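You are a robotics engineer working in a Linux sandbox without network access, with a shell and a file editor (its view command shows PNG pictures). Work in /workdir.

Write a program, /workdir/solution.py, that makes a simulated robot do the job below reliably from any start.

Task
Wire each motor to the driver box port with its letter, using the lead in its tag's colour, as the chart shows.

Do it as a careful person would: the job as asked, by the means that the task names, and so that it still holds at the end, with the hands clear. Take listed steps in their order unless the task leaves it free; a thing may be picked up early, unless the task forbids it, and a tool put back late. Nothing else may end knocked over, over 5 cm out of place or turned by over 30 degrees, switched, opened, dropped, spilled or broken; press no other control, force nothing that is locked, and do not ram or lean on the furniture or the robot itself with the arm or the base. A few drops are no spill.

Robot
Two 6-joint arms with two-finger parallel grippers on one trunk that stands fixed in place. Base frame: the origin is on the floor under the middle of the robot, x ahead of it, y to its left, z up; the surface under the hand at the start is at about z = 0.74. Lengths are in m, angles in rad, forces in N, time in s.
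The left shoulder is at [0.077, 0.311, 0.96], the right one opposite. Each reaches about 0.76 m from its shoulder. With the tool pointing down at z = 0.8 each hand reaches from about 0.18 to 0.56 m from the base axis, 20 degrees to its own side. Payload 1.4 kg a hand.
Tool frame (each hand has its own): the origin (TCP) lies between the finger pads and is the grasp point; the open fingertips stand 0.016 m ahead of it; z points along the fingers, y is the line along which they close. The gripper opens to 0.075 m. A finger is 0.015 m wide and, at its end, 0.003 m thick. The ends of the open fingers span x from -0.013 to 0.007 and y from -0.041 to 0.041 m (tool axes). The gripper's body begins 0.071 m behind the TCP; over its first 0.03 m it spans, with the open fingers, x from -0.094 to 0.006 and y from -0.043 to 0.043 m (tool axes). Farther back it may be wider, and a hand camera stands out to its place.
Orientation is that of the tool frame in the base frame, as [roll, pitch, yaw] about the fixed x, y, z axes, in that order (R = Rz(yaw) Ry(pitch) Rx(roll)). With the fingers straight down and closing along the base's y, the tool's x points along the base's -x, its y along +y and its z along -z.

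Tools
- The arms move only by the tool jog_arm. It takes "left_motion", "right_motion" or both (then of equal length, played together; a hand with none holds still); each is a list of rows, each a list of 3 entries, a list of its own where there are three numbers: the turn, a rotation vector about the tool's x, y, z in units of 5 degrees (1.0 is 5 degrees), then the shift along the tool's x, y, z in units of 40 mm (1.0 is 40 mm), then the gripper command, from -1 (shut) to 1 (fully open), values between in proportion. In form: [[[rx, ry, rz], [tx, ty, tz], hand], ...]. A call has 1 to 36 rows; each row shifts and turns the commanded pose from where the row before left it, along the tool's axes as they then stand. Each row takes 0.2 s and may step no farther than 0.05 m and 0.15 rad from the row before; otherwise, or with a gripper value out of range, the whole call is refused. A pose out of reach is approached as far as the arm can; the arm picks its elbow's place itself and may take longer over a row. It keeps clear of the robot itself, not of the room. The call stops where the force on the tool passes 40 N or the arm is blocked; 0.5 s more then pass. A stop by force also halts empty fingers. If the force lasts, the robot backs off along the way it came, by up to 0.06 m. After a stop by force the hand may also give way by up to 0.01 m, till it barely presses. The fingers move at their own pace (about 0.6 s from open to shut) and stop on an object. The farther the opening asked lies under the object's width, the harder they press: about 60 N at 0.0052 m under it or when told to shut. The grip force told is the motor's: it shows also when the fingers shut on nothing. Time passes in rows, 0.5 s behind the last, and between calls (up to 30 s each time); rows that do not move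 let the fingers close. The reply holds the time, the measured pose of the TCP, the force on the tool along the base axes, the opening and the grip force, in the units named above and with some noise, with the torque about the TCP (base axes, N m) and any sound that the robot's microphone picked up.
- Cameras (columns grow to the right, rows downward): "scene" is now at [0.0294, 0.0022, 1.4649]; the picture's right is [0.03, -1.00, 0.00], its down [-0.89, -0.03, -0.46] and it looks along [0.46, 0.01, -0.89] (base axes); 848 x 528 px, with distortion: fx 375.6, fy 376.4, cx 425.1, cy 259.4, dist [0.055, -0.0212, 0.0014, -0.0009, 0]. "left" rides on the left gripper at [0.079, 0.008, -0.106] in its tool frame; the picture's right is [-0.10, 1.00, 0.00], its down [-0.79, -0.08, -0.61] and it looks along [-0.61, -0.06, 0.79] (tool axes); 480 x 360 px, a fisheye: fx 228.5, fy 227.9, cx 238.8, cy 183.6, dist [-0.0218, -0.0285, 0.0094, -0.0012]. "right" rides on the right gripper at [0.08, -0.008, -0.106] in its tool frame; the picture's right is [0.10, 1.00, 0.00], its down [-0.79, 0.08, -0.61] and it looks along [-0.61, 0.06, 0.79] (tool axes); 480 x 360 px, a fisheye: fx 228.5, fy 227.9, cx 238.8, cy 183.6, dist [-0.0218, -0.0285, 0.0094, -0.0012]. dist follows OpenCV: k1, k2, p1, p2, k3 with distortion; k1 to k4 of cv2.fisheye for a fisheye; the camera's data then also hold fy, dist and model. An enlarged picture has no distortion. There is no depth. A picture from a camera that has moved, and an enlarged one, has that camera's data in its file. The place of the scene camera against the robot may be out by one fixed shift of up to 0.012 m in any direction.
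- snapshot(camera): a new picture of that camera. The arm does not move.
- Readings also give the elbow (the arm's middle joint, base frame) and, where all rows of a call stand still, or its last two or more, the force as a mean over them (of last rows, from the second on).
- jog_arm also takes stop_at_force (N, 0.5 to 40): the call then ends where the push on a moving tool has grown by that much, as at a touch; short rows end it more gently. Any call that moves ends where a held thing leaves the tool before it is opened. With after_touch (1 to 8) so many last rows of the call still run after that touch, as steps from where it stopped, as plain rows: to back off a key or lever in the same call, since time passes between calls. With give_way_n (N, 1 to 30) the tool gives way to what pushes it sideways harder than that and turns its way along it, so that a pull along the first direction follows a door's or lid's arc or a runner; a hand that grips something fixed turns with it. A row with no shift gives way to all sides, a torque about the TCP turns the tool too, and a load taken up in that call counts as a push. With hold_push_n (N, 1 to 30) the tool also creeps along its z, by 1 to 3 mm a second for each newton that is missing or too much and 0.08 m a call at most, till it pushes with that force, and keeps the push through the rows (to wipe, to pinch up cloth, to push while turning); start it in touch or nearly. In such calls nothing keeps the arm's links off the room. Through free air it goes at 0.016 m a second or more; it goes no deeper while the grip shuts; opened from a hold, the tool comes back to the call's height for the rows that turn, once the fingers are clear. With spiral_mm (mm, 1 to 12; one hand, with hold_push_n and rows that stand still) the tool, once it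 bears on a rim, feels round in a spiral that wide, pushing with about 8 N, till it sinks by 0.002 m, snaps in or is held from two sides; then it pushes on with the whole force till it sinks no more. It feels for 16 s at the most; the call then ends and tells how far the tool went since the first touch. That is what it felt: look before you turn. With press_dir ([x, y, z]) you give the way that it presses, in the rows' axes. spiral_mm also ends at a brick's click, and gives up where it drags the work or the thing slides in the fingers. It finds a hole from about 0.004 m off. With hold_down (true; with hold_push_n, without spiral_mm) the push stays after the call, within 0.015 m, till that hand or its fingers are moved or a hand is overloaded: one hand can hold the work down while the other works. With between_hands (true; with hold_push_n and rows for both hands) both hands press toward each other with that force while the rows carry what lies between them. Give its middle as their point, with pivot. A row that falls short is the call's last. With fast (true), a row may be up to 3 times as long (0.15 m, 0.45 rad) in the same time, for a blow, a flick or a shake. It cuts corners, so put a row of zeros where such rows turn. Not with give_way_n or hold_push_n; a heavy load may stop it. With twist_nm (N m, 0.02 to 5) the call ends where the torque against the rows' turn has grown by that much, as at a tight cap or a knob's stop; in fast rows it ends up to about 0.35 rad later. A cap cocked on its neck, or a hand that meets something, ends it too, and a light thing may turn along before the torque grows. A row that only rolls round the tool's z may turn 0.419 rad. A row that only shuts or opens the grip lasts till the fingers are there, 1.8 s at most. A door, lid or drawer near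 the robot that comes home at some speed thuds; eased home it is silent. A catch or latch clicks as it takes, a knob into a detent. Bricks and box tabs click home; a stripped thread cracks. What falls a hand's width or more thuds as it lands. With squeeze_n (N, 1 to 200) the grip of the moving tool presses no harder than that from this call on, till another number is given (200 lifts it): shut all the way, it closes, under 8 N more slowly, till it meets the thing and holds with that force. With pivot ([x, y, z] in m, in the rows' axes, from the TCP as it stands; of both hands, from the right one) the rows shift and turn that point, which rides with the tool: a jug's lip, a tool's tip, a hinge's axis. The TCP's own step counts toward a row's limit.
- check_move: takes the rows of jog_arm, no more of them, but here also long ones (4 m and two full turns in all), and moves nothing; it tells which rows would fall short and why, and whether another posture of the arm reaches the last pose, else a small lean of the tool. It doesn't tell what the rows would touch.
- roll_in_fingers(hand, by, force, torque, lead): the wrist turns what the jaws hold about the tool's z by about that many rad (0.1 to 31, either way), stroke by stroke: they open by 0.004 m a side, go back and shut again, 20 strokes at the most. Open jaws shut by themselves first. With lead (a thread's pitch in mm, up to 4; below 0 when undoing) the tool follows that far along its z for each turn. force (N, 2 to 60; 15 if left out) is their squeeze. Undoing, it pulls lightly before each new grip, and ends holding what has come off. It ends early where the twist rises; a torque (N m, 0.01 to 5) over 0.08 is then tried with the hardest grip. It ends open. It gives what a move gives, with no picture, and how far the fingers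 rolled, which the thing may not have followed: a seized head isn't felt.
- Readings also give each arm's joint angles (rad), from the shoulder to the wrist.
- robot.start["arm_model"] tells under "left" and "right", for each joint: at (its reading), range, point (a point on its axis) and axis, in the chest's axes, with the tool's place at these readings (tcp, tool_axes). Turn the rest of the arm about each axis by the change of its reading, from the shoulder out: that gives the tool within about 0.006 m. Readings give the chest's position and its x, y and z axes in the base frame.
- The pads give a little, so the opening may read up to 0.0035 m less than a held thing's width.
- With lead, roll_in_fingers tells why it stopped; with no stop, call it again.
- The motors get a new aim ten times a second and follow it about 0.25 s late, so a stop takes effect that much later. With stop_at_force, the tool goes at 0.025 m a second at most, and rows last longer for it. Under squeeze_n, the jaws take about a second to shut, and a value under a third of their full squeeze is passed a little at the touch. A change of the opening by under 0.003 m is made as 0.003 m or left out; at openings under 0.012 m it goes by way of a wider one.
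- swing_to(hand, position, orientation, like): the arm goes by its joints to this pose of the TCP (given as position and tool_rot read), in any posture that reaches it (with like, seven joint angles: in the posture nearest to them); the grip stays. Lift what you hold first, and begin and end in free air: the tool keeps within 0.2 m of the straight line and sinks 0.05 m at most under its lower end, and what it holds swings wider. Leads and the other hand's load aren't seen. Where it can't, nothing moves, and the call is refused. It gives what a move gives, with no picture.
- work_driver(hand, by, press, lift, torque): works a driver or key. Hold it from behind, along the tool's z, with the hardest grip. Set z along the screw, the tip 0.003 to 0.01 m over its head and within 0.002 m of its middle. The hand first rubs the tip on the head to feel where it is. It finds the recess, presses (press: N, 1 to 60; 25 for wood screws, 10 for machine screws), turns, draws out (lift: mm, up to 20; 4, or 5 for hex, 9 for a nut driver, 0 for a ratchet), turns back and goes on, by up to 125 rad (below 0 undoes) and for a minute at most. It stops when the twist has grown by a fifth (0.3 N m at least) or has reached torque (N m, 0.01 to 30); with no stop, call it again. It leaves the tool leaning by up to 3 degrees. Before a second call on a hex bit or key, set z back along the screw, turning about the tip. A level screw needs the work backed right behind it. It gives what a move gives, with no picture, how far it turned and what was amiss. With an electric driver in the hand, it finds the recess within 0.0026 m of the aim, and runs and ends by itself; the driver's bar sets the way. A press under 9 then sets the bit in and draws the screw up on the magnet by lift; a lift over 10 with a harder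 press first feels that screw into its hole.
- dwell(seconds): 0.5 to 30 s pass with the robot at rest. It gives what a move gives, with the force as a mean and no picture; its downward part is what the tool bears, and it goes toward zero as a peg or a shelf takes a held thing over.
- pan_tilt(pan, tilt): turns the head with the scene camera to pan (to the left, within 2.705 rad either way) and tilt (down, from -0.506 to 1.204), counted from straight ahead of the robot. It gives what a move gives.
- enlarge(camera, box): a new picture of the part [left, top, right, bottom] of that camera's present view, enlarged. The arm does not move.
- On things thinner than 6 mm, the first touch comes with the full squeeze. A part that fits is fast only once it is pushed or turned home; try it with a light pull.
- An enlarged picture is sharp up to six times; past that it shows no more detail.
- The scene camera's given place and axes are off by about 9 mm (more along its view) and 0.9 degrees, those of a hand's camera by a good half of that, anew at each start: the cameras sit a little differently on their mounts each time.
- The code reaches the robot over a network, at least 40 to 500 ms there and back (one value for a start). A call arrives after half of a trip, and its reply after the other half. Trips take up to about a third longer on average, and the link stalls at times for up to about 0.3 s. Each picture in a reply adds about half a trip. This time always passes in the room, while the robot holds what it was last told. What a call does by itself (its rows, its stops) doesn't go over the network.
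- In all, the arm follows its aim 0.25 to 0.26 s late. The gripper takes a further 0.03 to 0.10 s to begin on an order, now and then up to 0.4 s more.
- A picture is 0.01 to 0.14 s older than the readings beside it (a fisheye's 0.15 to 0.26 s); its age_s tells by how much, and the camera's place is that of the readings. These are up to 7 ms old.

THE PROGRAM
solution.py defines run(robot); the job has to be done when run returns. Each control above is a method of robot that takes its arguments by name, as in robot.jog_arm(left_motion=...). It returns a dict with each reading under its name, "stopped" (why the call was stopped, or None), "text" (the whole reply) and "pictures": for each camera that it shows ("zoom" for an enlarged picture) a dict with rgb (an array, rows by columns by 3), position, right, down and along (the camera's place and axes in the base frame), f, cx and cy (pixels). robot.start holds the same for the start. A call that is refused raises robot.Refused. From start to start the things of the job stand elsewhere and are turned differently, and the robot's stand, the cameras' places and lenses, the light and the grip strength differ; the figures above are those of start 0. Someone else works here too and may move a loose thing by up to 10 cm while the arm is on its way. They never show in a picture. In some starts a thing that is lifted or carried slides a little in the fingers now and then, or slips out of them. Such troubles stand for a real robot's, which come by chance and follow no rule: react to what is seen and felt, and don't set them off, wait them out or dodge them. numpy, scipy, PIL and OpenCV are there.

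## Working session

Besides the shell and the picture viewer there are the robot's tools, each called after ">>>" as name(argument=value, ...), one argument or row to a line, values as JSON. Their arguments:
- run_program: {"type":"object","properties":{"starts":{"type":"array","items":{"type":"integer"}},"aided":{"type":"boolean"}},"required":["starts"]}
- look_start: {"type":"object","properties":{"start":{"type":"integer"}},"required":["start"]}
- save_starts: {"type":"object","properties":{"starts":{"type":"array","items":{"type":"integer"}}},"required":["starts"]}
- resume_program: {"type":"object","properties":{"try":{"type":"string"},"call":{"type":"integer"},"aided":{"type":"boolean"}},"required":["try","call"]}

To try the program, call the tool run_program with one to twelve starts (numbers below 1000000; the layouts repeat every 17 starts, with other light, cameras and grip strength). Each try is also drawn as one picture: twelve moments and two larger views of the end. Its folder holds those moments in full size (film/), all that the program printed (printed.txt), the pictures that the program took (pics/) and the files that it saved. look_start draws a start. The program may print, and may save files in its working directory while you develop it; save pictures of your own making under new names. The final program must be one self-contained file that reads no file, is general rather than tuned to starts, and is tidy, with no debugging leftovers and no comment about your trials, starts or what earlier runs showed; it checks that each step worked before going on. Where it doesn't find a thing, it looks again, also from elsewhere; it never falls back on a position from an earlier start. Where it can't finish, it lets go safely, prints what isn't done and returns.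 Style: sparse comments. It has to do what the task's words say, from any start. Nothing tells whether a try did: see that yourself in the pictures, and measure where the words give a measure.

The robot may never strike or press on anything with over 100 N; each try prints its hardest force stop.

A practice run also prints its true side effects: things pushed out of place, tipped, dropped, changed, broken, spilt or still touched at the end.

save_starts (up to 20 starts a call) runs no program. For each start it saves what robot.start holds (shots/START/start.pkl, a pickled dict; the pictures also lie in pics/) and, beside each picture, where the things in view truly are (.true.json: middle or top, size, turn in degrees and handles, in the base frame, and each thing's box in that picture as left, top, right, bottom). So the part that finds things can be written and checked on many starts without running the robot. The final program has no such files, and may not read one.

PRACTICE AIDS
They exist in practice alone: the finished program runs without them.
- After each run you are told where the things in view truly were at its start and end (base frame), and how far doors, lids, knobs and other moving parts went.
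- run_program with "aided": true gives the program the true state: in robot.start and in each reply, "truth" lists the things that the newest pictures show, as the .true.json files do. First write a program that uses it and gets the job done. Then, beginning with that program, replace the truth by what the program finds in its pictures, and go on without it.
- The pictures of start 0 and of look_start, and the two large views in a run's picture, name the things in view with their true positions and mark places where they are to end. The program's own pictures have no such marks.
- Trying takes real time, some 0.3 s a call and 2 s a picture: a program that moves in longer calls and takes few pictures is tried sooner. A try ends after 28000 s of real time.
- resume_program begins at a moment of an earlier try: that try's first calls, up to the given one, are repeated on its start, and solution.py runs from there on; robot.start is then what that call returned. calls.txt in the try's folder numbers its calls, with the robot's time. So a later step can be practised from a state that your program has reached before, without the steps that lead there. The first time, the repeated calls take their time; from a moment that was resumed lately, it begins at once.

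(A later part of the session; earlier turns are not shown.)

```bash
cd /workdir && N=9 python3 exp/brief.py 031_start220 140 260 | cut -c1-100;  N=9 python3 exp/brief.py 031_start231 150 280 | cut -c1-100; N=9 python3 exp/brief.py 031_start218 130 300 | cut -c1-100
```

```text
031_start220  t(0,0) 11N:-1S/-2
#153 178s TOW yellow l  (-149,410,-155°)>(-158,578,168°)
#167 197s TOW yellow l  (-152,563,150°)>(-202,564,164°)
#181 216s CARRY blue l None (8,311,-38°)>(-80,81,-45°)
#199 240s CARRY blue l None (17,343,36°)>(-105,195,45°)
#216 269s CARRY blue l None (-97,113,-17°)>(-80,-17,-45°)
#234 299s CARRY blue l None (-58,214,31°)>(-65,84,25°) seated?red 0.889448 short red 0.22 [-1.5 -5. 
#251 326s CARRY blue l None (-83,12,-32°)>(-80,-118,-45°) 
031_start231  t(0,0) 11N:0S/-2
#159 184s TOW yellow l  (-86,333,-177°)>(-192,573,114°)
#174 207s TOW blue l  (34,330,-175°)>(-35,448,-171°)
#188 227s CARRY blue l None (38,295,14°)>(-65,81,-45°)
#209 252s CARRY blue l None (16,313,87°)>(-105,208,25°)
#226 275s CARRY blue l None (-72,133,23°)>(-80,-8,-25°)
#243 298s CARRY blue r None (-84,209,92°)>(-80,82,0°) short red 0.22 [-2.  -0.3 -0. ] [ 
#277 335s CARRY red l 0.22 (-17,220,0°)>(-17,220,0°) 
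031_start218 /0
#136 150s TOW blue l  (60,296,-128°)>(-137,368,-143°)
#152 172s CARRY blue l None (4,277,-12°)>(-80,128,-45°)
#170 195s CARRY blue l None (8,338,17°)>(-80,254,0°)
#187 216s CARRY blue l None (-80,256,1°)>(-65,181,25°)
#204 238s CARRY blue l None (-78,139,3°)>(-80,-35,-45°)
#222 261s CARRY blue l None (-62,186,18°)>(-105,39,-25°)
#240 285s CARRY blue r None (-93,-8,-15°)>(-80,-79,-25°)
#257 309s CARRY blue r -0.019 (-86,54,6°)>(-58,-19,0°) t(1,0) 11N:-1S/-3 ...(1 more)
```

```bash
cd /workdir && python3 exp/t14.py 031_start220:{181,199,216,234} 031_start231:{188,209,226,243} 031_start218:{152,170,187,222} >/dev/null 2>&1
```

```text
(no output)
```

View /workdir/tmp/a.png

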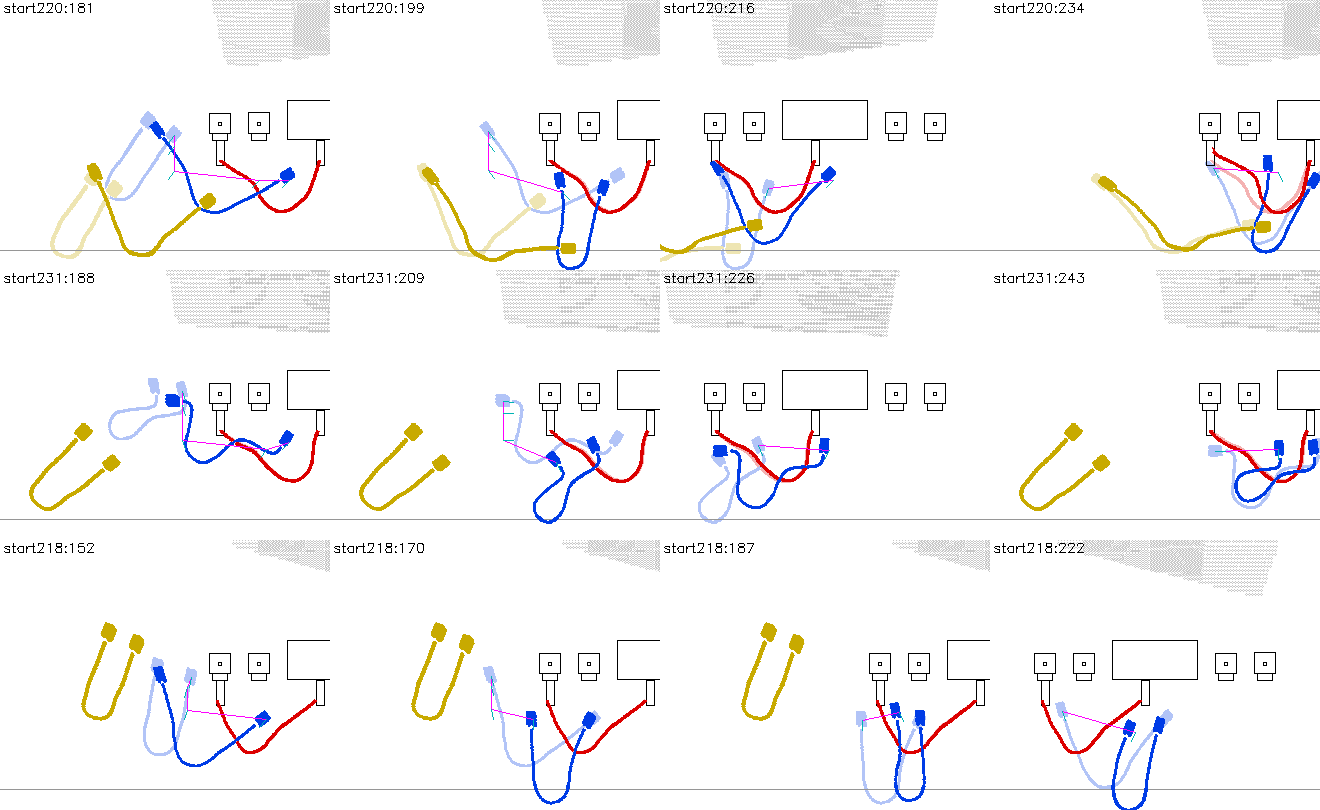

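```bash
cd /workdir && wc -l src/* && cat src/g_plan.py
```

```text
   14 src/0_head.py
  167 src/a_geom.py
  178 src/b_edges.py
  143 src/c_models.py
  162 src/d_leads.py
   57 src/d_scene.py
  226 src/e_hand.py
  148 src/f_bench.py
  337 src/g_plan.py
  322 src/h_job.py
 1754 total
PICK_OPENING = 0.032
RIG_END = MOTOR_Y[0] + MOTOR_PLATE[1, 1]
LANE = -0.08  # plugs travel along the rig this far in front of it
SPREAD = 0.18  # a lead opens about this far before its other plug is dragged along
TABLE_ROOM = np.array([(-0.21, -0.58), (0.15, 0.58)])
PLUGGING_LEANS = (40, 45, 35)
CARRYING_LEANS = PLUGGING_LEANS + (25, 10)

Carry = namedtuple("Carry", "lead hand grasp plug way socket")
Tow = namedtuple("Tow", "lead hand grip way move")


def plug_grasp(lean):
    """The tool's pose in the plug's frame. It holds the body's rear; with a lean below 0 it faces the cable."""
    yaw, x = (0, -8.5 * MM) if lean > 0 else (np.pi, 6.5 * MM)
    return pose(leaning(yaw, np.radians(abs(lean))), (x, 0, -5 * MM)) @ pose(at=-APEX)


def cable_grasp(lean):
    return pose(leaning(0, np.radians(lean)), (-2 * MM, 0, -CABLE_RADIUS)) @ pose(at=-APEX)


def hand_points(opening):
    """Points all over the fingers, the gripper's body and the camera, in the tool frame."""
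    camera = np.r_[grid((0.079, 0.103), (-0.02, 0.02), (-0.138, -0.114)), [(0.009, 0, -0.075)]]
    pairs = np.array([pair for hull in hand_hulls(opening) + [camera] for pair in itertools.combinations(hull, 2)])
    points = np.concatenate([pairs[:, 0] + share * (pairs[:, 1] - pairs[:, 0]) for share in np.linspace(0, 1, 5)])
    return points[np.unique(np.round(points / (5 * MM)), axis=0, return_index=True)[1]]


OPEN_HAND = hand_points(PICK_OPENING)


def middle_of(plugs):
    nose = np.sum([plug[:3, 0] for plug in plugs], 0)
    return flat(*np.mean([plug[:3, 3] for plug in plugs], 0), np.arctan2(nose[1], nose[0]))


def trailer(hitch, rear, stops):
    """The moves of a stiff thing that slides on its rear while its hitch is led through the stops."""
    length, first = norm((hitch - rear)[:2]), np.arctan2(*(hitch - rear)[1::-1])
    moves, now = [], hitch
    for stop in stops:
        count = int(np.ceil(norm(stop - now) / 0.03))
        for now in np.linspace(now, stop, count + 1)[1:]:
            rear = now - length * unit((now - rear) * (1, 1, 0))
            moves.append(flat(*now, wrap(np.arctan2(*(now - rear)[1::-1]) - first)) @ pose(at=-hitch))
    return moves


class Planner:
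    """Chooses hands, grasps and ways from what the bench last showed."""

    def __init__(self, bench, hands):
        self.bench, self.hands = bench, hands

    def pairs(self, lead, plugs):
        """Each empty socket with its plug: left goes to left, so that the cable neither loops nor twists."""
        across = middle_of(plugs)[:3, 1]
        return dict(zip(lead.empty, sorted(plugs, key=lambda plug: -across @ plug[:3, 3])))

    def passes(self, hand, tools):
        """Whether the hand can go through these poses and keep clear, its far parts by a wider margin."""
        steps = [between(start, end, share) for start, end in zip(tools, tools[1:])
                 for share in np.linspace(0, 1, 2 + int(gap(start, end)[0] / 0.04))[1:]]
        margins = 2 * MM + 0.07 * norm(OPEN_HAND)
        return (all(np.all(self.bench.clearance(apply(tool, OPEN_HAND)) > margins) for tool in tools[:1] + steps)
                and hand.can_reach(*tools[::-1]))

    @staticmethod
    def allowed(hand, grip, tools):
        nearer = pose(at=(-0.015, 0, 0)) @ tools[-1]
        return hand.could_go(lifted(grip, 0.1), lifted(grip, -0.012), *tools, nearer, lifted(nearer, 0.07))

    def grasps(self, plug, leans, side):
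        """The hands and grasps that can see a plug and take it up, the hand on that side first."""
        for hand, lean in itertools.product(sorted(self.hands, key=lambda hand: -hand.sign * side), leans):
            tool = plug @ plug_grasp(lean)
            hidden = self.bench.hides(apply(plug, corners(PLUG_BODY)), (tool @ hand.camera)[:3, 3])
            if not hidden and self.passes(hand, [lifted(tool, 0.05), tool]):
                yield hand, plug_grasp(lean)

    def behind_rig(self, plugs, points):
        local = self.bench.local(np.r_[points, [plug[:3, 3] for plug in plugs]])
        return np.mean((local[:, 0] > 0.02) & (np.abs(local[:, 1]) < RIG_END - 0.01)) > 0.02

    def to_lane(self, plugs, plug):
        """The way for a plug from beside the rig to the lane in front of it."""
        rig, local = self.bench.rig, self.bench.local(np.array([other[:3, 3] for other in plugs]))
        x, y, _ = self.bench.local(plug[:3, 3])
        way = [lifted(plug, 0.03)]
        if x > -0.05 and abs(y) > RIG_END - 0.02:
            outward = np.sign(y) * max(0.0, RIG_END + 0.03 - np.abs(local[local[:, 0] > -0.05, 1]).min())
            back = max(min(LANE + 0.02 - x, -0.035 - local[:, 0].max()), -0.1 - x)
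            way += [pose(at=rig[:3, :3] @ (share * back, outward, 0.035)) @ plug for share in (0.3, 1)]
        return way

    def plug_in(self, lead, plugs, plug, y):
        bench, seat = self.bench, self.bench.seat(y)
        way = self.to_lane(plugs, plug)
        away = bench.local(way[-1][:3, 3])[1] - y
        if abs(away) > 0.06:
            way.append(bench.rig @ pose(at=(LANE, y + 0.02 * np.sign(away), 0.055)))
        way.append(seat @ pose(at=(-0.045, 0, 0)))
        for hand, grasp in self.grasps(plug, PLUGGING_LEANS, seat[1, 3] + 0.3 * plug[1, 3]):
            tools = [stop @ grasp for stop in way]
            if (hand.can_reach(seat @ pose(at=(0.015, 0, 0)) @ grasp) and self.passes(hand, tools[:-1])
                    and self.allowed(hand, plug @ grasp, tools + [seat @ grasp])):
                return Carry(lead, hand, grasp, plug, way, y)
        return None

    def lay_down(self, lead, plugs, plug, wanted, leans):
        """Takes a plug along the lane to a free place as near to wanted as it can, with its nose to the rig."""
        bench = self.bench
        first = self.to_lane(plugs, plug)
        start = bench.local(first[-1][:3, 3])[1]
        side = 1 if wanted > start else -1
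        spots = grid(LANE + np.array([0, 0.015, -0.025]), wanted + np.arange(-0.2, 0.061, 0.02) * side,
                     np.radians([45, 25, 0, -25, -45]))
        places = [bench.rig @ flat(x, y, PLUG_BODY[1, 2] + 1.5 * MM, yaw) for x, y, yaw in spots]
        along = grid((-0.025, 0, 0.02), [0], [0])
        mates = [other for other in plugs if other is not plug]
        taken = np.concatenate([bench.others(lead)] + [apply(other, along) for other in mates])
        room = distances([apply(place, along) for place in places], taken).min(1)
        swing = sum(np.radians(45) * np.clip((wanted - bench.local(other[:3, 3])[1]) / 0.25, -1, 1) for other in mates)
        costs = (np.abs(spots[:, 1] - wanted) + 0.06 * np.abs(spots[:, 2] - swing) + 0.5 * np.abs(LANE - spots[:, 0])
                 + 5 * np.maximum(0.03 - room, 0))
        ways = []
        for index in np.argsort(costs)[:120]:
            place, (_, y, yaw) = places[index], spots[index]
            via = [bench.rig @ flat(LANE, start + 0.17 * side, 0.05, yaw)] if abs(y - start) > 0.2 else []
            if np.any(np.greater(gap(place, plug), (0.04, 0.6))):
                ways.append(first + via + [lifted(place, 0.04), lifted(place, 0.015), place])
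        return self.first_open(lead, plug, ways, leans)

    def first_open(self, lead, plug, ways, leans):
        """The first of these ways along which a hand can take the plug."""
        grasps = list(self.grasps(plug, leans, self.bench.local(plug[:3, 3])[1]))
        for way, (hand, grasp) in itertools.product(ways, grasps):
            tools = [stop @ grasp for stop in way]
            if hand.can_reach(tools[-1]) and self.passes(hand, tools) and self.allowed(hand, plug @ grasp, tools):
                return Carry(lead, hand, grasp, plug, way, None)
        return None

    def loose_others(self, lead):
        return [other for other in self.bench.leads if other is not lead and not other.seated and len(other.points) > 100]

    def clasps(self, top, below):
        """The ends of top that come out from under the other lead and then lie over it, with where they come out."""
        for pivot, over in itertools.product(underpasses(top.points, below.points), underpasses(below.points, top.points)):
            for piece in pieces(np.r_[top.points, [over]]):
                if distances(pivot, piece) < 0.012 and distances(over, piece) < MM:
                    self.bench.find_plugs(top)
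                    yield from ((len(piece), top, below, plug, pivot) for plug in top.plugs
                                if distances(apply(plug, (-0.024, 0, 0)), piece) < 6 * MM)

    def unclasp(self, lead):
        """Where two loose leads are twisted round each other, lifts the upper plug over, into the other's bend."""
        found = [clasp for other in self.loose_others(lead) for clasp in (*self.clasps(lead, other), *self.clasps(other, lead))]
        if not found:
            return None
        _, top, below, plug, pivot = min(found, key=lambda clasp: clasp[0])
        length, (dx, dy, _) = norm(plug[:3, 3] - pivot), plug[:3, 3] - pivot
        options = []
        for share, yaw in grid(np.linspace(0.6, 1, 5), np.arctan2(dy, dx) + np.radians(np.arange(-80, 81, 4))):
            place = flat(*pivot[:2], TABLE_Z + PLUG_BODY[1, 2] + 1.5 * MM, yaw) @ pose(at=(share * length, 0, 0))
            body = apply(place, grid((-0.03, -0.015, 0, 0.02), [0], [0]))
            room = min(distances(body, self.bench.others(top)).min(), self.bench.distance_to_rig(body).min() - 0.01, 0.025)
            if depths(body[:3], below.points).min() > 0 and room > 8 * MM:
                options.append((room - 0.03 * abs(share - 0.85), [lifted(plug, 0.025), lifted(place, 0.025), place]))
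        ways = [way for _, way in sorted(options, key=lambda option: -option[0])[:20]]
        return self.first_open(top, plug, ways, CARRYING_LEANS)

    def holds_down(self, lead, other):
        """Whether a plug of the other lead lies inside this one's bend, with its cable leading out beneath."""
        if not underpasses(other.points, lead.points):
            return False
        self.bench.find_plugs(other)
        return any(depths(plug[None, :3, 3], lead.points)[0] > 0 for plug in other.plugs)

    def step_over(self, lead):
        """Walks a lead inward by its two plugs in turn, so that it is lifted off another and does not drag it."""
        plugs, leans = lead.plugs, CARRYING_LEANS
        hooked = any(other.asides and self.holds_down(lead, other) for other in self.loose_others(lead))
        if not hooked or len(plugs) < 2 or self.behind_rig(plugs, lead.points):
            return None
        inward = -np.sign(self.bench.local(middle_of(plugs)[:3, 3])[1])
        outer, inner = sorted(plugs, key=lambda plug: inward * self.bench.local(plug[:3, 3])[1])
        behind, ahead = (self.bench.local(plug[:3, 3])[1] for plug in (outer, inner))
        if abs(ahead - behind) < 0.11:
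            return self.lay_down(lead, plugs, inner, ahead + 0.13 * inward, leans)
        return self.lay_down(lead, plugs, outer, ahead - 0.07 * inward, leans)

    def advance(self, lead, plugs, front, rear, wanted):
        """Brings the front plug toward wanted; where the rear one would be dragged into a cable, that goes first."""
        ahead, behind = self.bench.local(np.array([front[:3, 3], rear[:3, 3]]))[:, 1]
        x, y, _ = self.bench.local(self.bench.others(lead)).T
        side = np.sign(wanted - ahead)
        to_cables = side * (y[(x > -0.1) & (x < 0) & (np.abs(y) < RIG_END + 0.02)] - behind)
        stop = behind + side * (SPREAD + max(0.0, to_cables[to_cables > 0.01].min(initial=1) - 0.04))
        if side * (stop - wanted) > -0.02:
            return self.lay_down(lead, plugs, front, wanted, CARRYING_LEANS)
        if side * (stop - ahead) > 0.07:
            return self.lay_down(lead, plugs, front, stop, CARRYING_LEANS)
        return (self.lay_down(lead, plugs, rear, ahead - 0.06 * side, CARRYING_LEANS)
                or self.lay_down(lead, plugs, front, wanted, CARRYING_LEANS))

    def by_plug(self, lead, plugs, points):
        """The next move with a plug in the hand, or None. The port comes first, once the other plug is past it."""
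        if len(plugs) != len(lead.empty) or self.behind_rig(plugs, points):
            return None
        pairs, leans = self.pairs(lead, plugs), CARRYING_LEANS
        y, side = lead.port if lead.port in pairs else lead.motor, np.sign(lead.motor - lead.port)
        if len(pairs) > 1 and (self.bench.local(pairs[lead.motor][:3, 3])[1] - y) * side < 0.025:
            return self.advance(lead, plugs, pairs[lead.motor], pairs[y], y + 0.06 * side)
        in_front = self.bench.local(pairs[y][:3, 3])[0] < 0
        return (self.plug_in(lead, plugs, pairs[y], y)
                or self.lay_down(lead, plugs, pairs[y], y, leans + (-10, -25) * bool(in_front)))

    def push_again(self, lead, y):
        """The move for a plug that sits in its socket but is not home."""
        plug = self.bench.seat(y) @ pose(at=(-4 * MM, 0, 0))
        for hand in sorted(self.hands, key=lambda hand: -hand.sign * plug[1, 3]):
            if hand.can_reach(plug @ plug_grasp(40)):
                return Carry(lead, hand, plug_grasp(40), plug, [], y)
        return None

    def grips(self, lead):
        """Hands and tool poses on the cable, best first: at its bend, or behind its last loose plug."""
        bench, found = self.bench, []
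        ends = [plug[:3, 3] for plug in lead.plugs] or lead.points[[np.argmax(bench.local(lead.points)[:, 0])]]
        frames = strands(lead.points)
        spots = np.array([frame[:3, 3] for frame in frames]).reshape(-1, 3)
        spans, room = distances(spots, ends), distances(spots, bench.others(lead))
        wanted = 0.055 if lead.seated else np.max(spans, initial=0, where=spans < 0.2)
        for frame, span, free in zip(frames, spans, room):
            for yaw, lean in itertools.product((0, np.pi), (15, 25, 35)):
                askew = abs(wrap(heading(frame) + yaw - heading(bench.rig)))
                if span > 0.035 and abs(span - wanted) < 0.08 and askew < 1.8:
                    cost = abs(span - wanted) + 8 * max(0.0, 0.028 - free) + 0.001 * lean + 0.02 * askew
                    found.append((cost, frame @ flat(0, 0, 0, yaw) @ cable_grasp(lean)))
        for (_, tool), hand in itertools.product(sorted(found, key=lambda item: item[0]), self.hands):
            hidden = bench.hides(apply(tool, [APEX]), (lifted(tool, 0.035) @ hand.camera)[:3, 3])
            if hand.sign * tool[1, 3] > -0.15 and not hidden and self.passes(hand, [lifted(tool, 0.06), tool]):
                yield hand, tool

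    def tracks(self, lead, hitch, rear, keep_off):
        """Ways to tow the lead to open ground and out of the outline keep_off, as (cost, moves), best first."""
        bench, found = self.bench, []
        rot, others = bench.rig[:3, :3], cKDTree(bench.others(lead)[:, :2])
        ends = np.array([plug[:3, 3] for plug in lead.plugs] or [rear])
        loose = np.r_[ends, lead.points[distances(lead.points, ends) < norm(hitch - rear) + 0.03][::25]]
        outward = rot[:, 1] * np.sign(bench.local(hitch)[1])
        for out, length, angle in grid((0, 0.06, 0.12), (0.05, 0.09, 0.13, 0.17, 0.21, 0.26), np.radians(np.arange(0, 360, 20))):
            direction = rot @ (np.cos(angle), np.sin(angle), 0)
            stops = [hitch + out * outward, hitch + out * outward + length * direction]
            goal = bench.local(stops[-1])[:2]
            tethered = any(norm(goal - (-0.04, y)) > 0.24 for y in lead.seated)
            if tethered or np.any((goal < TABLE_ROOM[0]) | (goal > TABLE_ROOM[1])) or direction @ unit(hitch - rear) < -0.3:
                continue
            moves = trailer(hitch, rear, stops)
            trail, after = np.concatenate([apply(move, ends) for move in moves[1:]]), apply(moves[-1], loose)
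            ahead = bench.local(trail[-len(ends):])[:, 0]
            cost = out + length + 8 * max(0.0, 0.02 - bench.distance_to_rig(trail).min())
            cost += 4 * max(0.0, 0.045 - bench.distance_to_rig(trail[-len(ends):]).min())
            cost += 4 * max(0.0, -0.15 - ahead.min()) + 3 * max(0.0, ahead.max() - 0.02)
            cost += 5 * max(0.0, 0.025 - others.query(after[:, :2])[0].min(initial=1))
            if keep_off is None:
                cost += 5 * max(0.0, 0.018 - others.query(trail[:, :2])[0].min(initial=1))
            else:
                cost += 8 * max(0.0, 0.03 + depths(after, keep_off).max())
                cost += 4 * max(0.0, RIG_END + 0.05 - (bench.local(after)[:, 1] * np.sign(lead.motor)).min())
            found.append((cost, moves))
        return sorted(found, key=lambda item: item[0])[:25]

    def tows(self, lead, keep_off=None):
        """Tows that can be made, best first."""
        tried, found = [], []
        for hand, grip in self.grips(lead) if len(lead.points) > 100 else ():
            if any(np.all(np.less(gap(grip, other), (0.02, 0.3))) for other in tried):
                continue
            hitch = apply(grip, APEX)
            rear = middle_of(lead.plugs)[:3, 3] if lead.plugs else lead.points[np.argmax(distances(lead.points, [hitch]))]
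            raised = lifted(turned_about(rear, 0.25 * np.cross(unit(hitch - rear), UP)) @ grip, 0.005)
            for cost, moves in self.tracks(lead, hitch, rear, keep_off):
                way = [move @ raised for move in moves] + [lifted(moves[-1] @ grip, 0.003)]
                found.append((cost + 0.02 * len(tried), Tow(lead, hand, grip, way, moves[-1])))
            tried.append(grip)
            if len(tried) > 8:
                break
        for _, tow in sorted(found, key=lambda item: item[0]):
            if self.passes(tow.hand, [tow.grip] + tow.way[::2] + tow.way[-1:]):
                yield tow

    def by_cable(self, lead, keep_off=None):
        """A tow that leaves the plugs where they can be taken up, if there is one among the best."""
        others = []
        for tow in itertools.islice(self.tows(lead, keep_off), 30):
            plugs = [tow.move @ plug for plug in lead.plugs]
            if keep_off is None and len(plugs) == len(lead.empty) and not self.by_plug(lead, plugs, apply(tow.move, lead.points)):
                others.append(tow)
            elif self.allowed(tow.hand, tow.grip, tow.way):
                return tow
        return next((tow for tow in others if self.allowed(tow.hand, tow.grip, tow.way)), None)

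    def make_room(self, move):
        """A tow that takes aside a loose lead which this move would drag along, or None."""
        bench, lead = self.bench, move.lead
        y = np.median(bench.local(lead.points)[:, 1]) if len(lead.points) else 0.0
        if lead.seated or abs(y) < RIG_END - 0.05:
            return None
        if isinstance(move, Tow):
            later = apply(move.move, lead.points)
        else:
            later = [lead.points.mean(0) + self.to_lane(lead.plugs, move.plug)[-1][:3, 3] - move.plug[:3, 3]]
        swept = np.r_[lead.points, later, apply(bench.rig, [(-0.1, np.sign(y) * 0.2, 0)])]
        for other in self.loose_others(lead):
            if np.sum(depths(other.points, swept) > 2 * MM) > 25 and other.asides < (1 if self.holds_down(lead, other) else 2):
                other.asides += 1
                bench.find_plugs(other)
                return self.by_cable(other, swept)
        return None

    def next_move(self, lead):
        if lead.stuck:
            return self.push_again(lead, lead.stuck[0])
        self.bench.find_plugs(lead)
        if not lead.seated and lead.untangles < 6 and len(lead.points) > 100:
            move = self.unclasp(lead) or self.step_over(lead)
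            if move:
                lead.untangles += 1
                return move
        ways = [lambda: self.by_plug(lead, lead.plugs, lead.points), lambda: self.by_cable(lead)]
        if lead.misses % 3 == 2:
            ways.reverse()
        move = ways[0]() or ways[1]()
        return move and (self.make_room(move) or move)
```

```bash
cd /workdir && cat src/h_job.py
```

```text
MOST_MOVES = 16  # for one plug
NOSE = np.array([17 * MM, 0, 0])
SEARCH = np.array([(0, 0), (0, 0), (0, 1.2), (0, -1.2), (1.2, 0), (-1.2, 0)]) * MM
ROCKING = np.radians([(3, 0), (0, 3), (-3, 0), (0, -3), (3, 0), (0, 3), (-3, 0), (0, -3), (0, 0)])


def squared(held):
    """A plug's pose in the tool frame once the fingers have centred and squared it."""
    nose, side = unit(held[:3, 0] * (1, 0, 1)), np.sign(held[:3, 1]) * (0, 1, 0)
    return pose(np.c_[nose, side, np.cross(nose, side)], held[:3, 3] * (1, 0, 1))


class Mating:
    """A held plug and its socket. The fit is tight, so the plug is rocked while it is pushed."""

    def __init__(self, hand, seat, aside):
        self.hand, self.seat, self.aside = hand, seat, aside

    def tool(self, back, rock=(0, 0)):
        nose = pose(turn([0, *rock]), NOSE + (-back, *self.aside))
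        return self.seat @ nose @ pose(at=-NOSE) @ inverse(self.hand.held)

    def miss(self):
        return apply(inverse(self.seat) @ self.hand.tool @ self.hand.held, NOSE) - NOSE - (0, *self.aside)

    def push(self, force, rock=(0, 0)):
        return self.hand.pressing(self.tool(3 * MM, rock), force * self.seat[:3, 0], apply(self.seat, NOSE))

    def rock(self, force):
        """Rocks the plug under a push or pull; returns what was heard."""
        ramp = [self.push(share * force) for share in np.linspace(0, 1, 2 + int(abs(force) / 3.5))]
        return self.hand.jog(ramp + [self.push(force, rock) for rock in ROCKING] + ramp[-2::-1], may_stop=True)

    def holds(self, pull):
        depth = self.miss()[0]
        self.hand.jog([self.push(-pull / 2), self.push(-pull)], may_stop=True)
        note('  pulled', self.miss() * 1000)  #D
        return self.miss()[0] > max(depth - 6 * MM, -0.012)

    def drive_home(self):
        """Returns whether the plug stays in the socket, and whether it was heard to snap."""
        self.hand.jog([pose(at=self.hand.lag) @ self.hand.as_read(self.tool(back * MM)) for back in (7, 5, 3)])
        note('  touched', self.miss() * 1000, true(self.hand))  #D
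        if np.abs(self.miss()[1:]).max() > 2 * MM and self.miss()[0] < -6 * MM:
            return False, False
        for force in (11, 15, 19, 23):
            snapped = "snap" in self.rock(force)
            note('  pushed', self.miss() * 1000, force, self.hand.strayed and 'stop' or None, true(self.hand), snapped)  #D
            if not self.holds(3):
                return False, False
            if snapped:
                return True, True
        for pull in (4, 7):
            self.rock(-pull)
            if not self.holds(3):
                return False, False
        return True, "snap" in self.rock(15)


class Job:
    def __init__(self, robot):
        self.robot = robot
        self.bench = Bench(robot)
        self.hands = [Hand(robot, side) for side in ("left", "right")]
        self.planner = Planner(self.bench, self.hands)

    def prepare(self):
        for hand in self.hands:
            hand.park()
        if not self.bench.look_anew():
            raise Setback("the driver box and the motors were not found")
        for hand in self.hands:
            for y in (0.15, 0.1, 0.2):
                hand.order = FULL_OPENING
                hand.move(self.bench.rig @ pose(leaning(0, 0.2), (-0.16, hand.sign * y, 0.125)))
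                if hand.find_fingers() and self.see_rig(hand, hand.sign * y, reach=0.045):
                    break
            hand.park()

    def fit_rig(self, hand, view, guess, leeway, **stages):
        """Fits the rig in a hand's view, leaving out what plugs cover."""
        bench, unmasked = self.bench, view.blocked.copy()
        plugs = [guess @ inverse(bench.rig) @ bench.seat(y) for lead in bench.leads for y in lead.seated + lead.stuck]
        for plug in plugs + ([] if hand.held is None else [hand.tool @ hand.held]):
            block(view, apply(plug, np.r_[corners(PLUG_BODY), corners(PLUG_CONE)]), 0.7 * MM)
        fit = fit_model([view], bench.model, guess, leeway, **stages)
        view.blocked = unmasked
        return fit

    def see_rig(self, hand, y, reach=0.0):
        """Learns where the hand truly is from its view of the rig around y; returns that view."""
        rig = self.bench.rig
        if reach:
            view = hand.look()
            edges = self.bench.model(self.bench.local(view.eye))[0][0]
            edges, toward = edges.pick(np.abs(edges.points[:, 1] - y) < 0.14), unit(apply(rig, (0, y, 0.03)) - view.eye)
            slides = [slide_model(view, edges, "white", turned_about(view.eye, toward * roll) @ rig, reach)
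                      for roll in np.radians(np.arange(-10, 11, 2.5))]
            fits = [self.fit_rig(hand, view, guess, [0.015] * 3 + [0.05] * 3, stages=(4, 3, 3, 2, 1.4, 1, 1))
                    for _, guess in sorted(slides, key=lambda slide: -slide[0])[:2]]
            fit = max(fits, key=lambda fit: fit.share)
            note(' wide rig %.2f %d' % (fit.share, fit.support))  #D
            if fit.share < 0.42:
                return None
            hand.learn(rig @ inverse(fit.frame) @ hand.tool)
        view = hand.look_closely(apply(rig, (0, y, 0.03)), 0.06)
        fit = self.fit_rig(hand, view, rig, [0.005] * 3 + [0.015] * 3, stages=(3, 2, 2, 1.4, 1, 1))
        note(' rig %.2f %d' % (fit.share, fit.support), np.sqrt(np.diag(fit.spread))[:3] * 1000, 'moved at socket', (apply(inverse(rig) @ fit.frame, (0, y, SOCKET_Z)) - (0, y, SOCKET_Z)) * 1000)  #D
        if fit.share < 0.38 or fit.support < 25:
            return view if reach else None
        view.camera = rig @ inverse(fit.frame) @ view.camera
        hand.learn(rig @ inverse(fit.frame) @ hand.tool)
        note('  offset', hand.offset * 1000, np.degrees(turn_of(hand.skew)))  #D
        return view

    def see_held(self, hand, colour, view=None):
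        """Finds how the plug lies in the fingers."""
        plug, leeway = hand.tool @ squared(hand.held), [0.003, 0.001, 0.003, 0.04, 0.1, 0.005]
        view = (view or hand.look_closely(plug[:3, 3], 0.028)).only(colour)
        fits = [fit_model([view], PlugModel(colour), plug, leeway, stages) for stages in ((1.4, 1, 1), (3, 2, 1.4, 1, 1))]
        fit = max(fits, key=lambda fit: fit.share - 0.6 * gap(fit.frame, plug)[1])
        if fit.share < 0.75 or fit.support < 14:
            note('  held fit poor %.2f %d' % (fit.share, fit.support))  #D
            view = hand.look_closely(plug[:3, 3], 0.03).only(colour)
            guesses = [plug @ pose(turn([0, pitch, 0]), (0, 0, z)) for pitch in np.radians(np.arange(-40, 41, 10))
                       for z in (0, -4 * MM, 4 * MM, -8 * MM)]
            fit = fit_plug(view, colour, guesses, [0.005, 0.002, 0.005, 0.05, 0.2, 0.005])
        note('  held', show(plug_grasp(40) @ inverse(hand.tool) @ fit.frame), '%.2f %d' % (fit.share, fit.support), hand.opening)  #D
        if fit.share < 0.6 or fit.support < 12 or not 0.0132 < hand.opening < 0.019:
            raise Setback(f"the {colour} plug is not in the fingers as it should be")
        hand.held = inverse(hand.tool) @ fit.frame

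    def take(self, hand, grasp, plug, colour):
        def tool_on(plug):
            roll, pitch = np.clip(np.arcsin(plug[2, :2])[::-1] * (1, -1), (-0.12, -0.12), (0.12, 0.35))
            return flat(*plug[:3, 3], heading(plug)) @ pose(turn([roll, pitch, 0])) @ grasp

        hand.order = PICK_OPENING
        hand.move(*hand.round_body(plug), lifted(plug @ grasp, 0.1), lifted(plug @ grasp, 0.04))
        fit = plug_near(hand.look_closely(plug[:3, 3], 0.055).only(colour), colour, plug)
        if fit is None:
            raise Setback(f"the {colour} plug is not where it was seen")
        note(' seen', show(inverse(plug) @ fit.frame), '%.2f %.2f' % (fit.share, fit.agreement))  #D
        hand.creep(lifted(tool_on(fit.frame), 0.016))
        for _ in range(4):
            plug = fit.frame
            fit = fit_plug(hand.look_closely(plug[:3, 3], 0.03).only(colour), colour, [plug], [0.005] * 3 + [0.08, 0.08, 0.1])
            if fit.share < 0.55 or fit.share + fit.agreement < 1.2:
                raise Setback(f"the {colour} plug is no longer between the fingers")
            tool = tool_on(fit.frame)
            miss = fit.frame[:3, :3].T @ (apply(hand.tool, APEX) - apply(tool, APEX))
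            note(' plug %.2f %.2f' % (fit.share, fit.agreement), eul(fit.frame), 'miss', miss * 1000)  #D
            if np.all(np.abs(miss) < np.array([2.5, 4.5, 2]) * MM):
                break
            hand.creep(tool, 2 * MM)
        if np.abs(miss).max() > 7 * MM:
            raise Setback(f"the fingers do not get around the {colour} plug")
        hand.set_opening(0.0)
        hand.held = squared(inverse(hand.tool) @ fit.frame)

    def see_both(self, hand, colour, y, reach):
        """Finds the socket and the held plug, and checks that the fingers leave the plug's front free."""
        view = self.see_rig(hand, y, reach) or self.see_rig(hand, y, 0.035)
        if view is None:
            raise Setback("the socket is not to be seen")
        self.see_held(hand, colour, view)
        apex, *front = apply(inverse(hand.held), np.array([APEX, (-0.008, 0, 0.016), (-0.036, 0, -0.017)]))
        if max(front[0][0], front[1][0]) > PLUG_BODY[1, 0] - MM or apex[0] < PLUG_BODY[0, 0] - 2 * MM or apex[2] > 2 * MM:
            raise Setback(f"the {colour} plug is held badly")
        note('  place', show(inverse(self.bench.seat(y)) @ hand.tool @ hand.held), true(hand))  #D

    def line_up(self, mating, colour, y):
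        """Brings the plug's nose up to the socket's mouth in short steps, looking after each."""
        hand = mating.hand
        self.see_both(hand, colour, y, 0.025)
        hand.creep(mating.tool(0.028))
        hand.creep(mating.tool(0.02))
        self.see_both(hand, colour, y, 0.0)
        for back in np.array([16.5, 14.5, 13, 12, 11.2, 10.5, 10, 9.5]) * MM:
            hand.creep(mating.tool(back))
            if back < 15 * MM:
                self.see_rig(hand, y)
            note('  near', mating.miss() * 1000, show(inverse(mating.seat) @ hand.tool @ hand.held), true(hand))  #D
            if mating.miss()[0] > -12 * MM and np.abs(mating.miss()[1:]).max() < 0.6 * MM:
                break

    def insert(self, hand, lead, y, started):
        for aside in SEARCH:
            mating = Mating(hand, self.bench.seat(y), aside)
            if started:
                self.see_rig(hand, y, 0.025)
            else:
                self.line_up(mating, lead.colour, y)
            stays, snapped = mating.drive_home()
            if snapped:
                lead.snapped.add(y)
            if stays:
                hand.jog([pose(at=hand.lag) @ hand.sensed], may_stop=True)
                return
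            hand.move(mating.tool(0.04), speed=0.1)
            started = False
        raise Setback(f"the {lead.colour} plug did not go into its socket")

    def let_go(self, hand):
        hand.set_opening(0.028)
        hand.held = None
        hand.move(pose(at=self.bench.rig[:3, :3] @ (-0.008, 0, 0.045)) @ hand.tool, speed=0.12)

    def carry(self, lead, hand, grasp, plug, way, socket):
        """Takes a plug along the way and into the socket; with no socket, lays it down."""
        note('CARRY', lead.colour, hand.side, socket, *(show(inverse(self.bench.rig) @ stop) for stop in [plug] + way))  #D
        REC.colour = lead.colour  #D
        lead.misses += 1
        self.take(hand, grasp, plug, lead.colour)
        if way:
            hand.move(lifted(hand.tool, 0.025), speed=0.12)
            self.see_held(hand, lead.colour)
            hand.move(*(stop @ inverse(hand.held) for stop in way[1:len(way) - (socket is None)]), speed=0.16)
        lead.misses = 0
        if socket is None:
            hand.move(way[-1] @ inverse(hand.held), speed=0.03, may_stop=True)
        else:
            lead.snapped.discard(socket)
            self.insert(hand, lead, socket, started=not way)
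        self.let_go(hand)

    def tow(self, lead, hand, grip, way, _):
        """Takes the lead by its cable and pulls it along the way."""
        note('TOW', lead.colour, hand.side, *(show(inverse(self.bench.rig) @ stop) for stop in [grip] + way[::3] + way[-1:]))  #D
        lead.misses += 1
        hand.order = PICK_OPENING
        hand.move(*hand.round_body(grip), lifted(grip, 0.11), lifted(grip, 0.035))
        tip = apply(grip, APEX)
        view = hand.look_closely(tip, 0.05)
        self.bench.hide_rig(view)
        near = [frame[:3, 3] for frame in strands(coloured_points(view, lead.colour, TABLE_Z + CABLE_RADIUS))
                if abs(frame[:3, 0] @ grip[:3, 1]) < 0.4]
        if distances(tip, near) > 0.022:
            raise Setback(f"the {lead.colour} cable is not where it was seen")
        cable = min(near, key=lambda point: norm(point - tip))
        note(' cable', (cable - tip) * 1000)  #D
        grip = pose(at=(cable - tip) * (1, 1, 0)) @ grip
        hand.move(lifted(grip, 0.016), speed=0.1)
        hand.move(lifted(grip, -0.011), speed=0.015, may_stop=True)
        hand.move(lifted(grip, hand.tool[2, 3] - grip[2, 3] - 4 * MM), may_stop=True)
        hand.set_opening(0.0)
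        note(' gripped', hand.opening, show(inverse(grip) @ hand.tool))  #D
        hand.held = pose(at=APEX)
        if hand.opening < 0.7 * MM:
            raise Setback(f"the fingers missed the {lead.colour} cable")
        hand.move(*way, speed=0.14)
        lead.misses = 0
        self.let_go(hand)

    def put_down(self, hand):
        """After a setback: lays whatever the hand holds on the table and lets go."""
        x, y, _ = self.bench.local(apply(hand.tool, APEX))
        back = min(0.0, LANE - x) if abs(y) < RIG_END + 0.03 and x < 0.02 else 0.0
        hand.move(pose(at=self.bench.rig[:3, :3] @ (back, 0, 0)) @ hand.tool, speed=0.1)
        hand.move(lifted(hand.tool, TABLE_Z + 4 * MM - apply(hand.tool, APEX)[2]), speed=0.1)
        self.let_go(hand)

    def step(self, lead):
        """Brings one lead a step further."""
        lead.moves += 1
        move = self.planner.next_move(lead)
        if move is None:
            self.bench.look_anew()
            raise Setback(f"the {lead.colour} lead is out of sight or reach")
        (self.carry if isinstance(move, Carry) else self.tow)(*move)

    def urgency(self, lead):
        """One lead is finished before the next: first any in the lane, then those that have to change sides."""
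        x, y, _ = self.bench.local(lead.points).T
        in_lane = np.sum((x < 0) & (np.abs(y) < RIG_END - 0.05)) > 0.3 * len(x)
        if lead.changes_side is None and len(y):
            lead.changes_side = np.median(y) * lead.motor < 0
        return lead.moves // 8, not lead.stuck, not lead.seated, not in_lane, not lead.changes_side

    def clear_away(self):
        """Leaves both hands empty and out of the head camera's way."""
        for hand in self.hands:
            if hand.held is not None:
                with suppress(Setback):
                    self.put_down(hand)
            if hand.held is not None:
                hand.set_opening(PICK_OPENING)
                hand.held = None
            with suppress(self.robot.Refused):
                hand.park()

    def work(self):
        for _ in range(70):
            self.bench.survey()
            checkpoint(self)  #D
            if LIMIT and REC.t > LIMIT: return  #D
            todo = [lead for lead in self.bench.leads if lead.empty and lead.moves < MOST_MOVES]
            if not todo:
                return
            try:
                self.step(min(todo, key=self.urgency))
            except Exception as setback:
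                note('SETBACK', setback, '' if isinstance(setback, Setback) else __import__('traceback').format_exc())  #D
                print("Trying again:", setback)
                if STRICT: return  #D
            self.clear_away()


def run(robot):
    robot = Recorder(robot)  #D
    job = Job(robot)
    robot.job = job  #D
    try:
        job.prepare()
        job.work()
    except Exception as setback:
        note('SETBACK', setback, __import__('traceback').format_exc())  #D
        print("Not done:", setback)
        job.clear_away()
    for lead in job.bench.leads:
        if lead.empty:
            print(f"Not done: motor {lead.letter} is not wired to port {lead.letter} with the {lead.colour} lead.")
```

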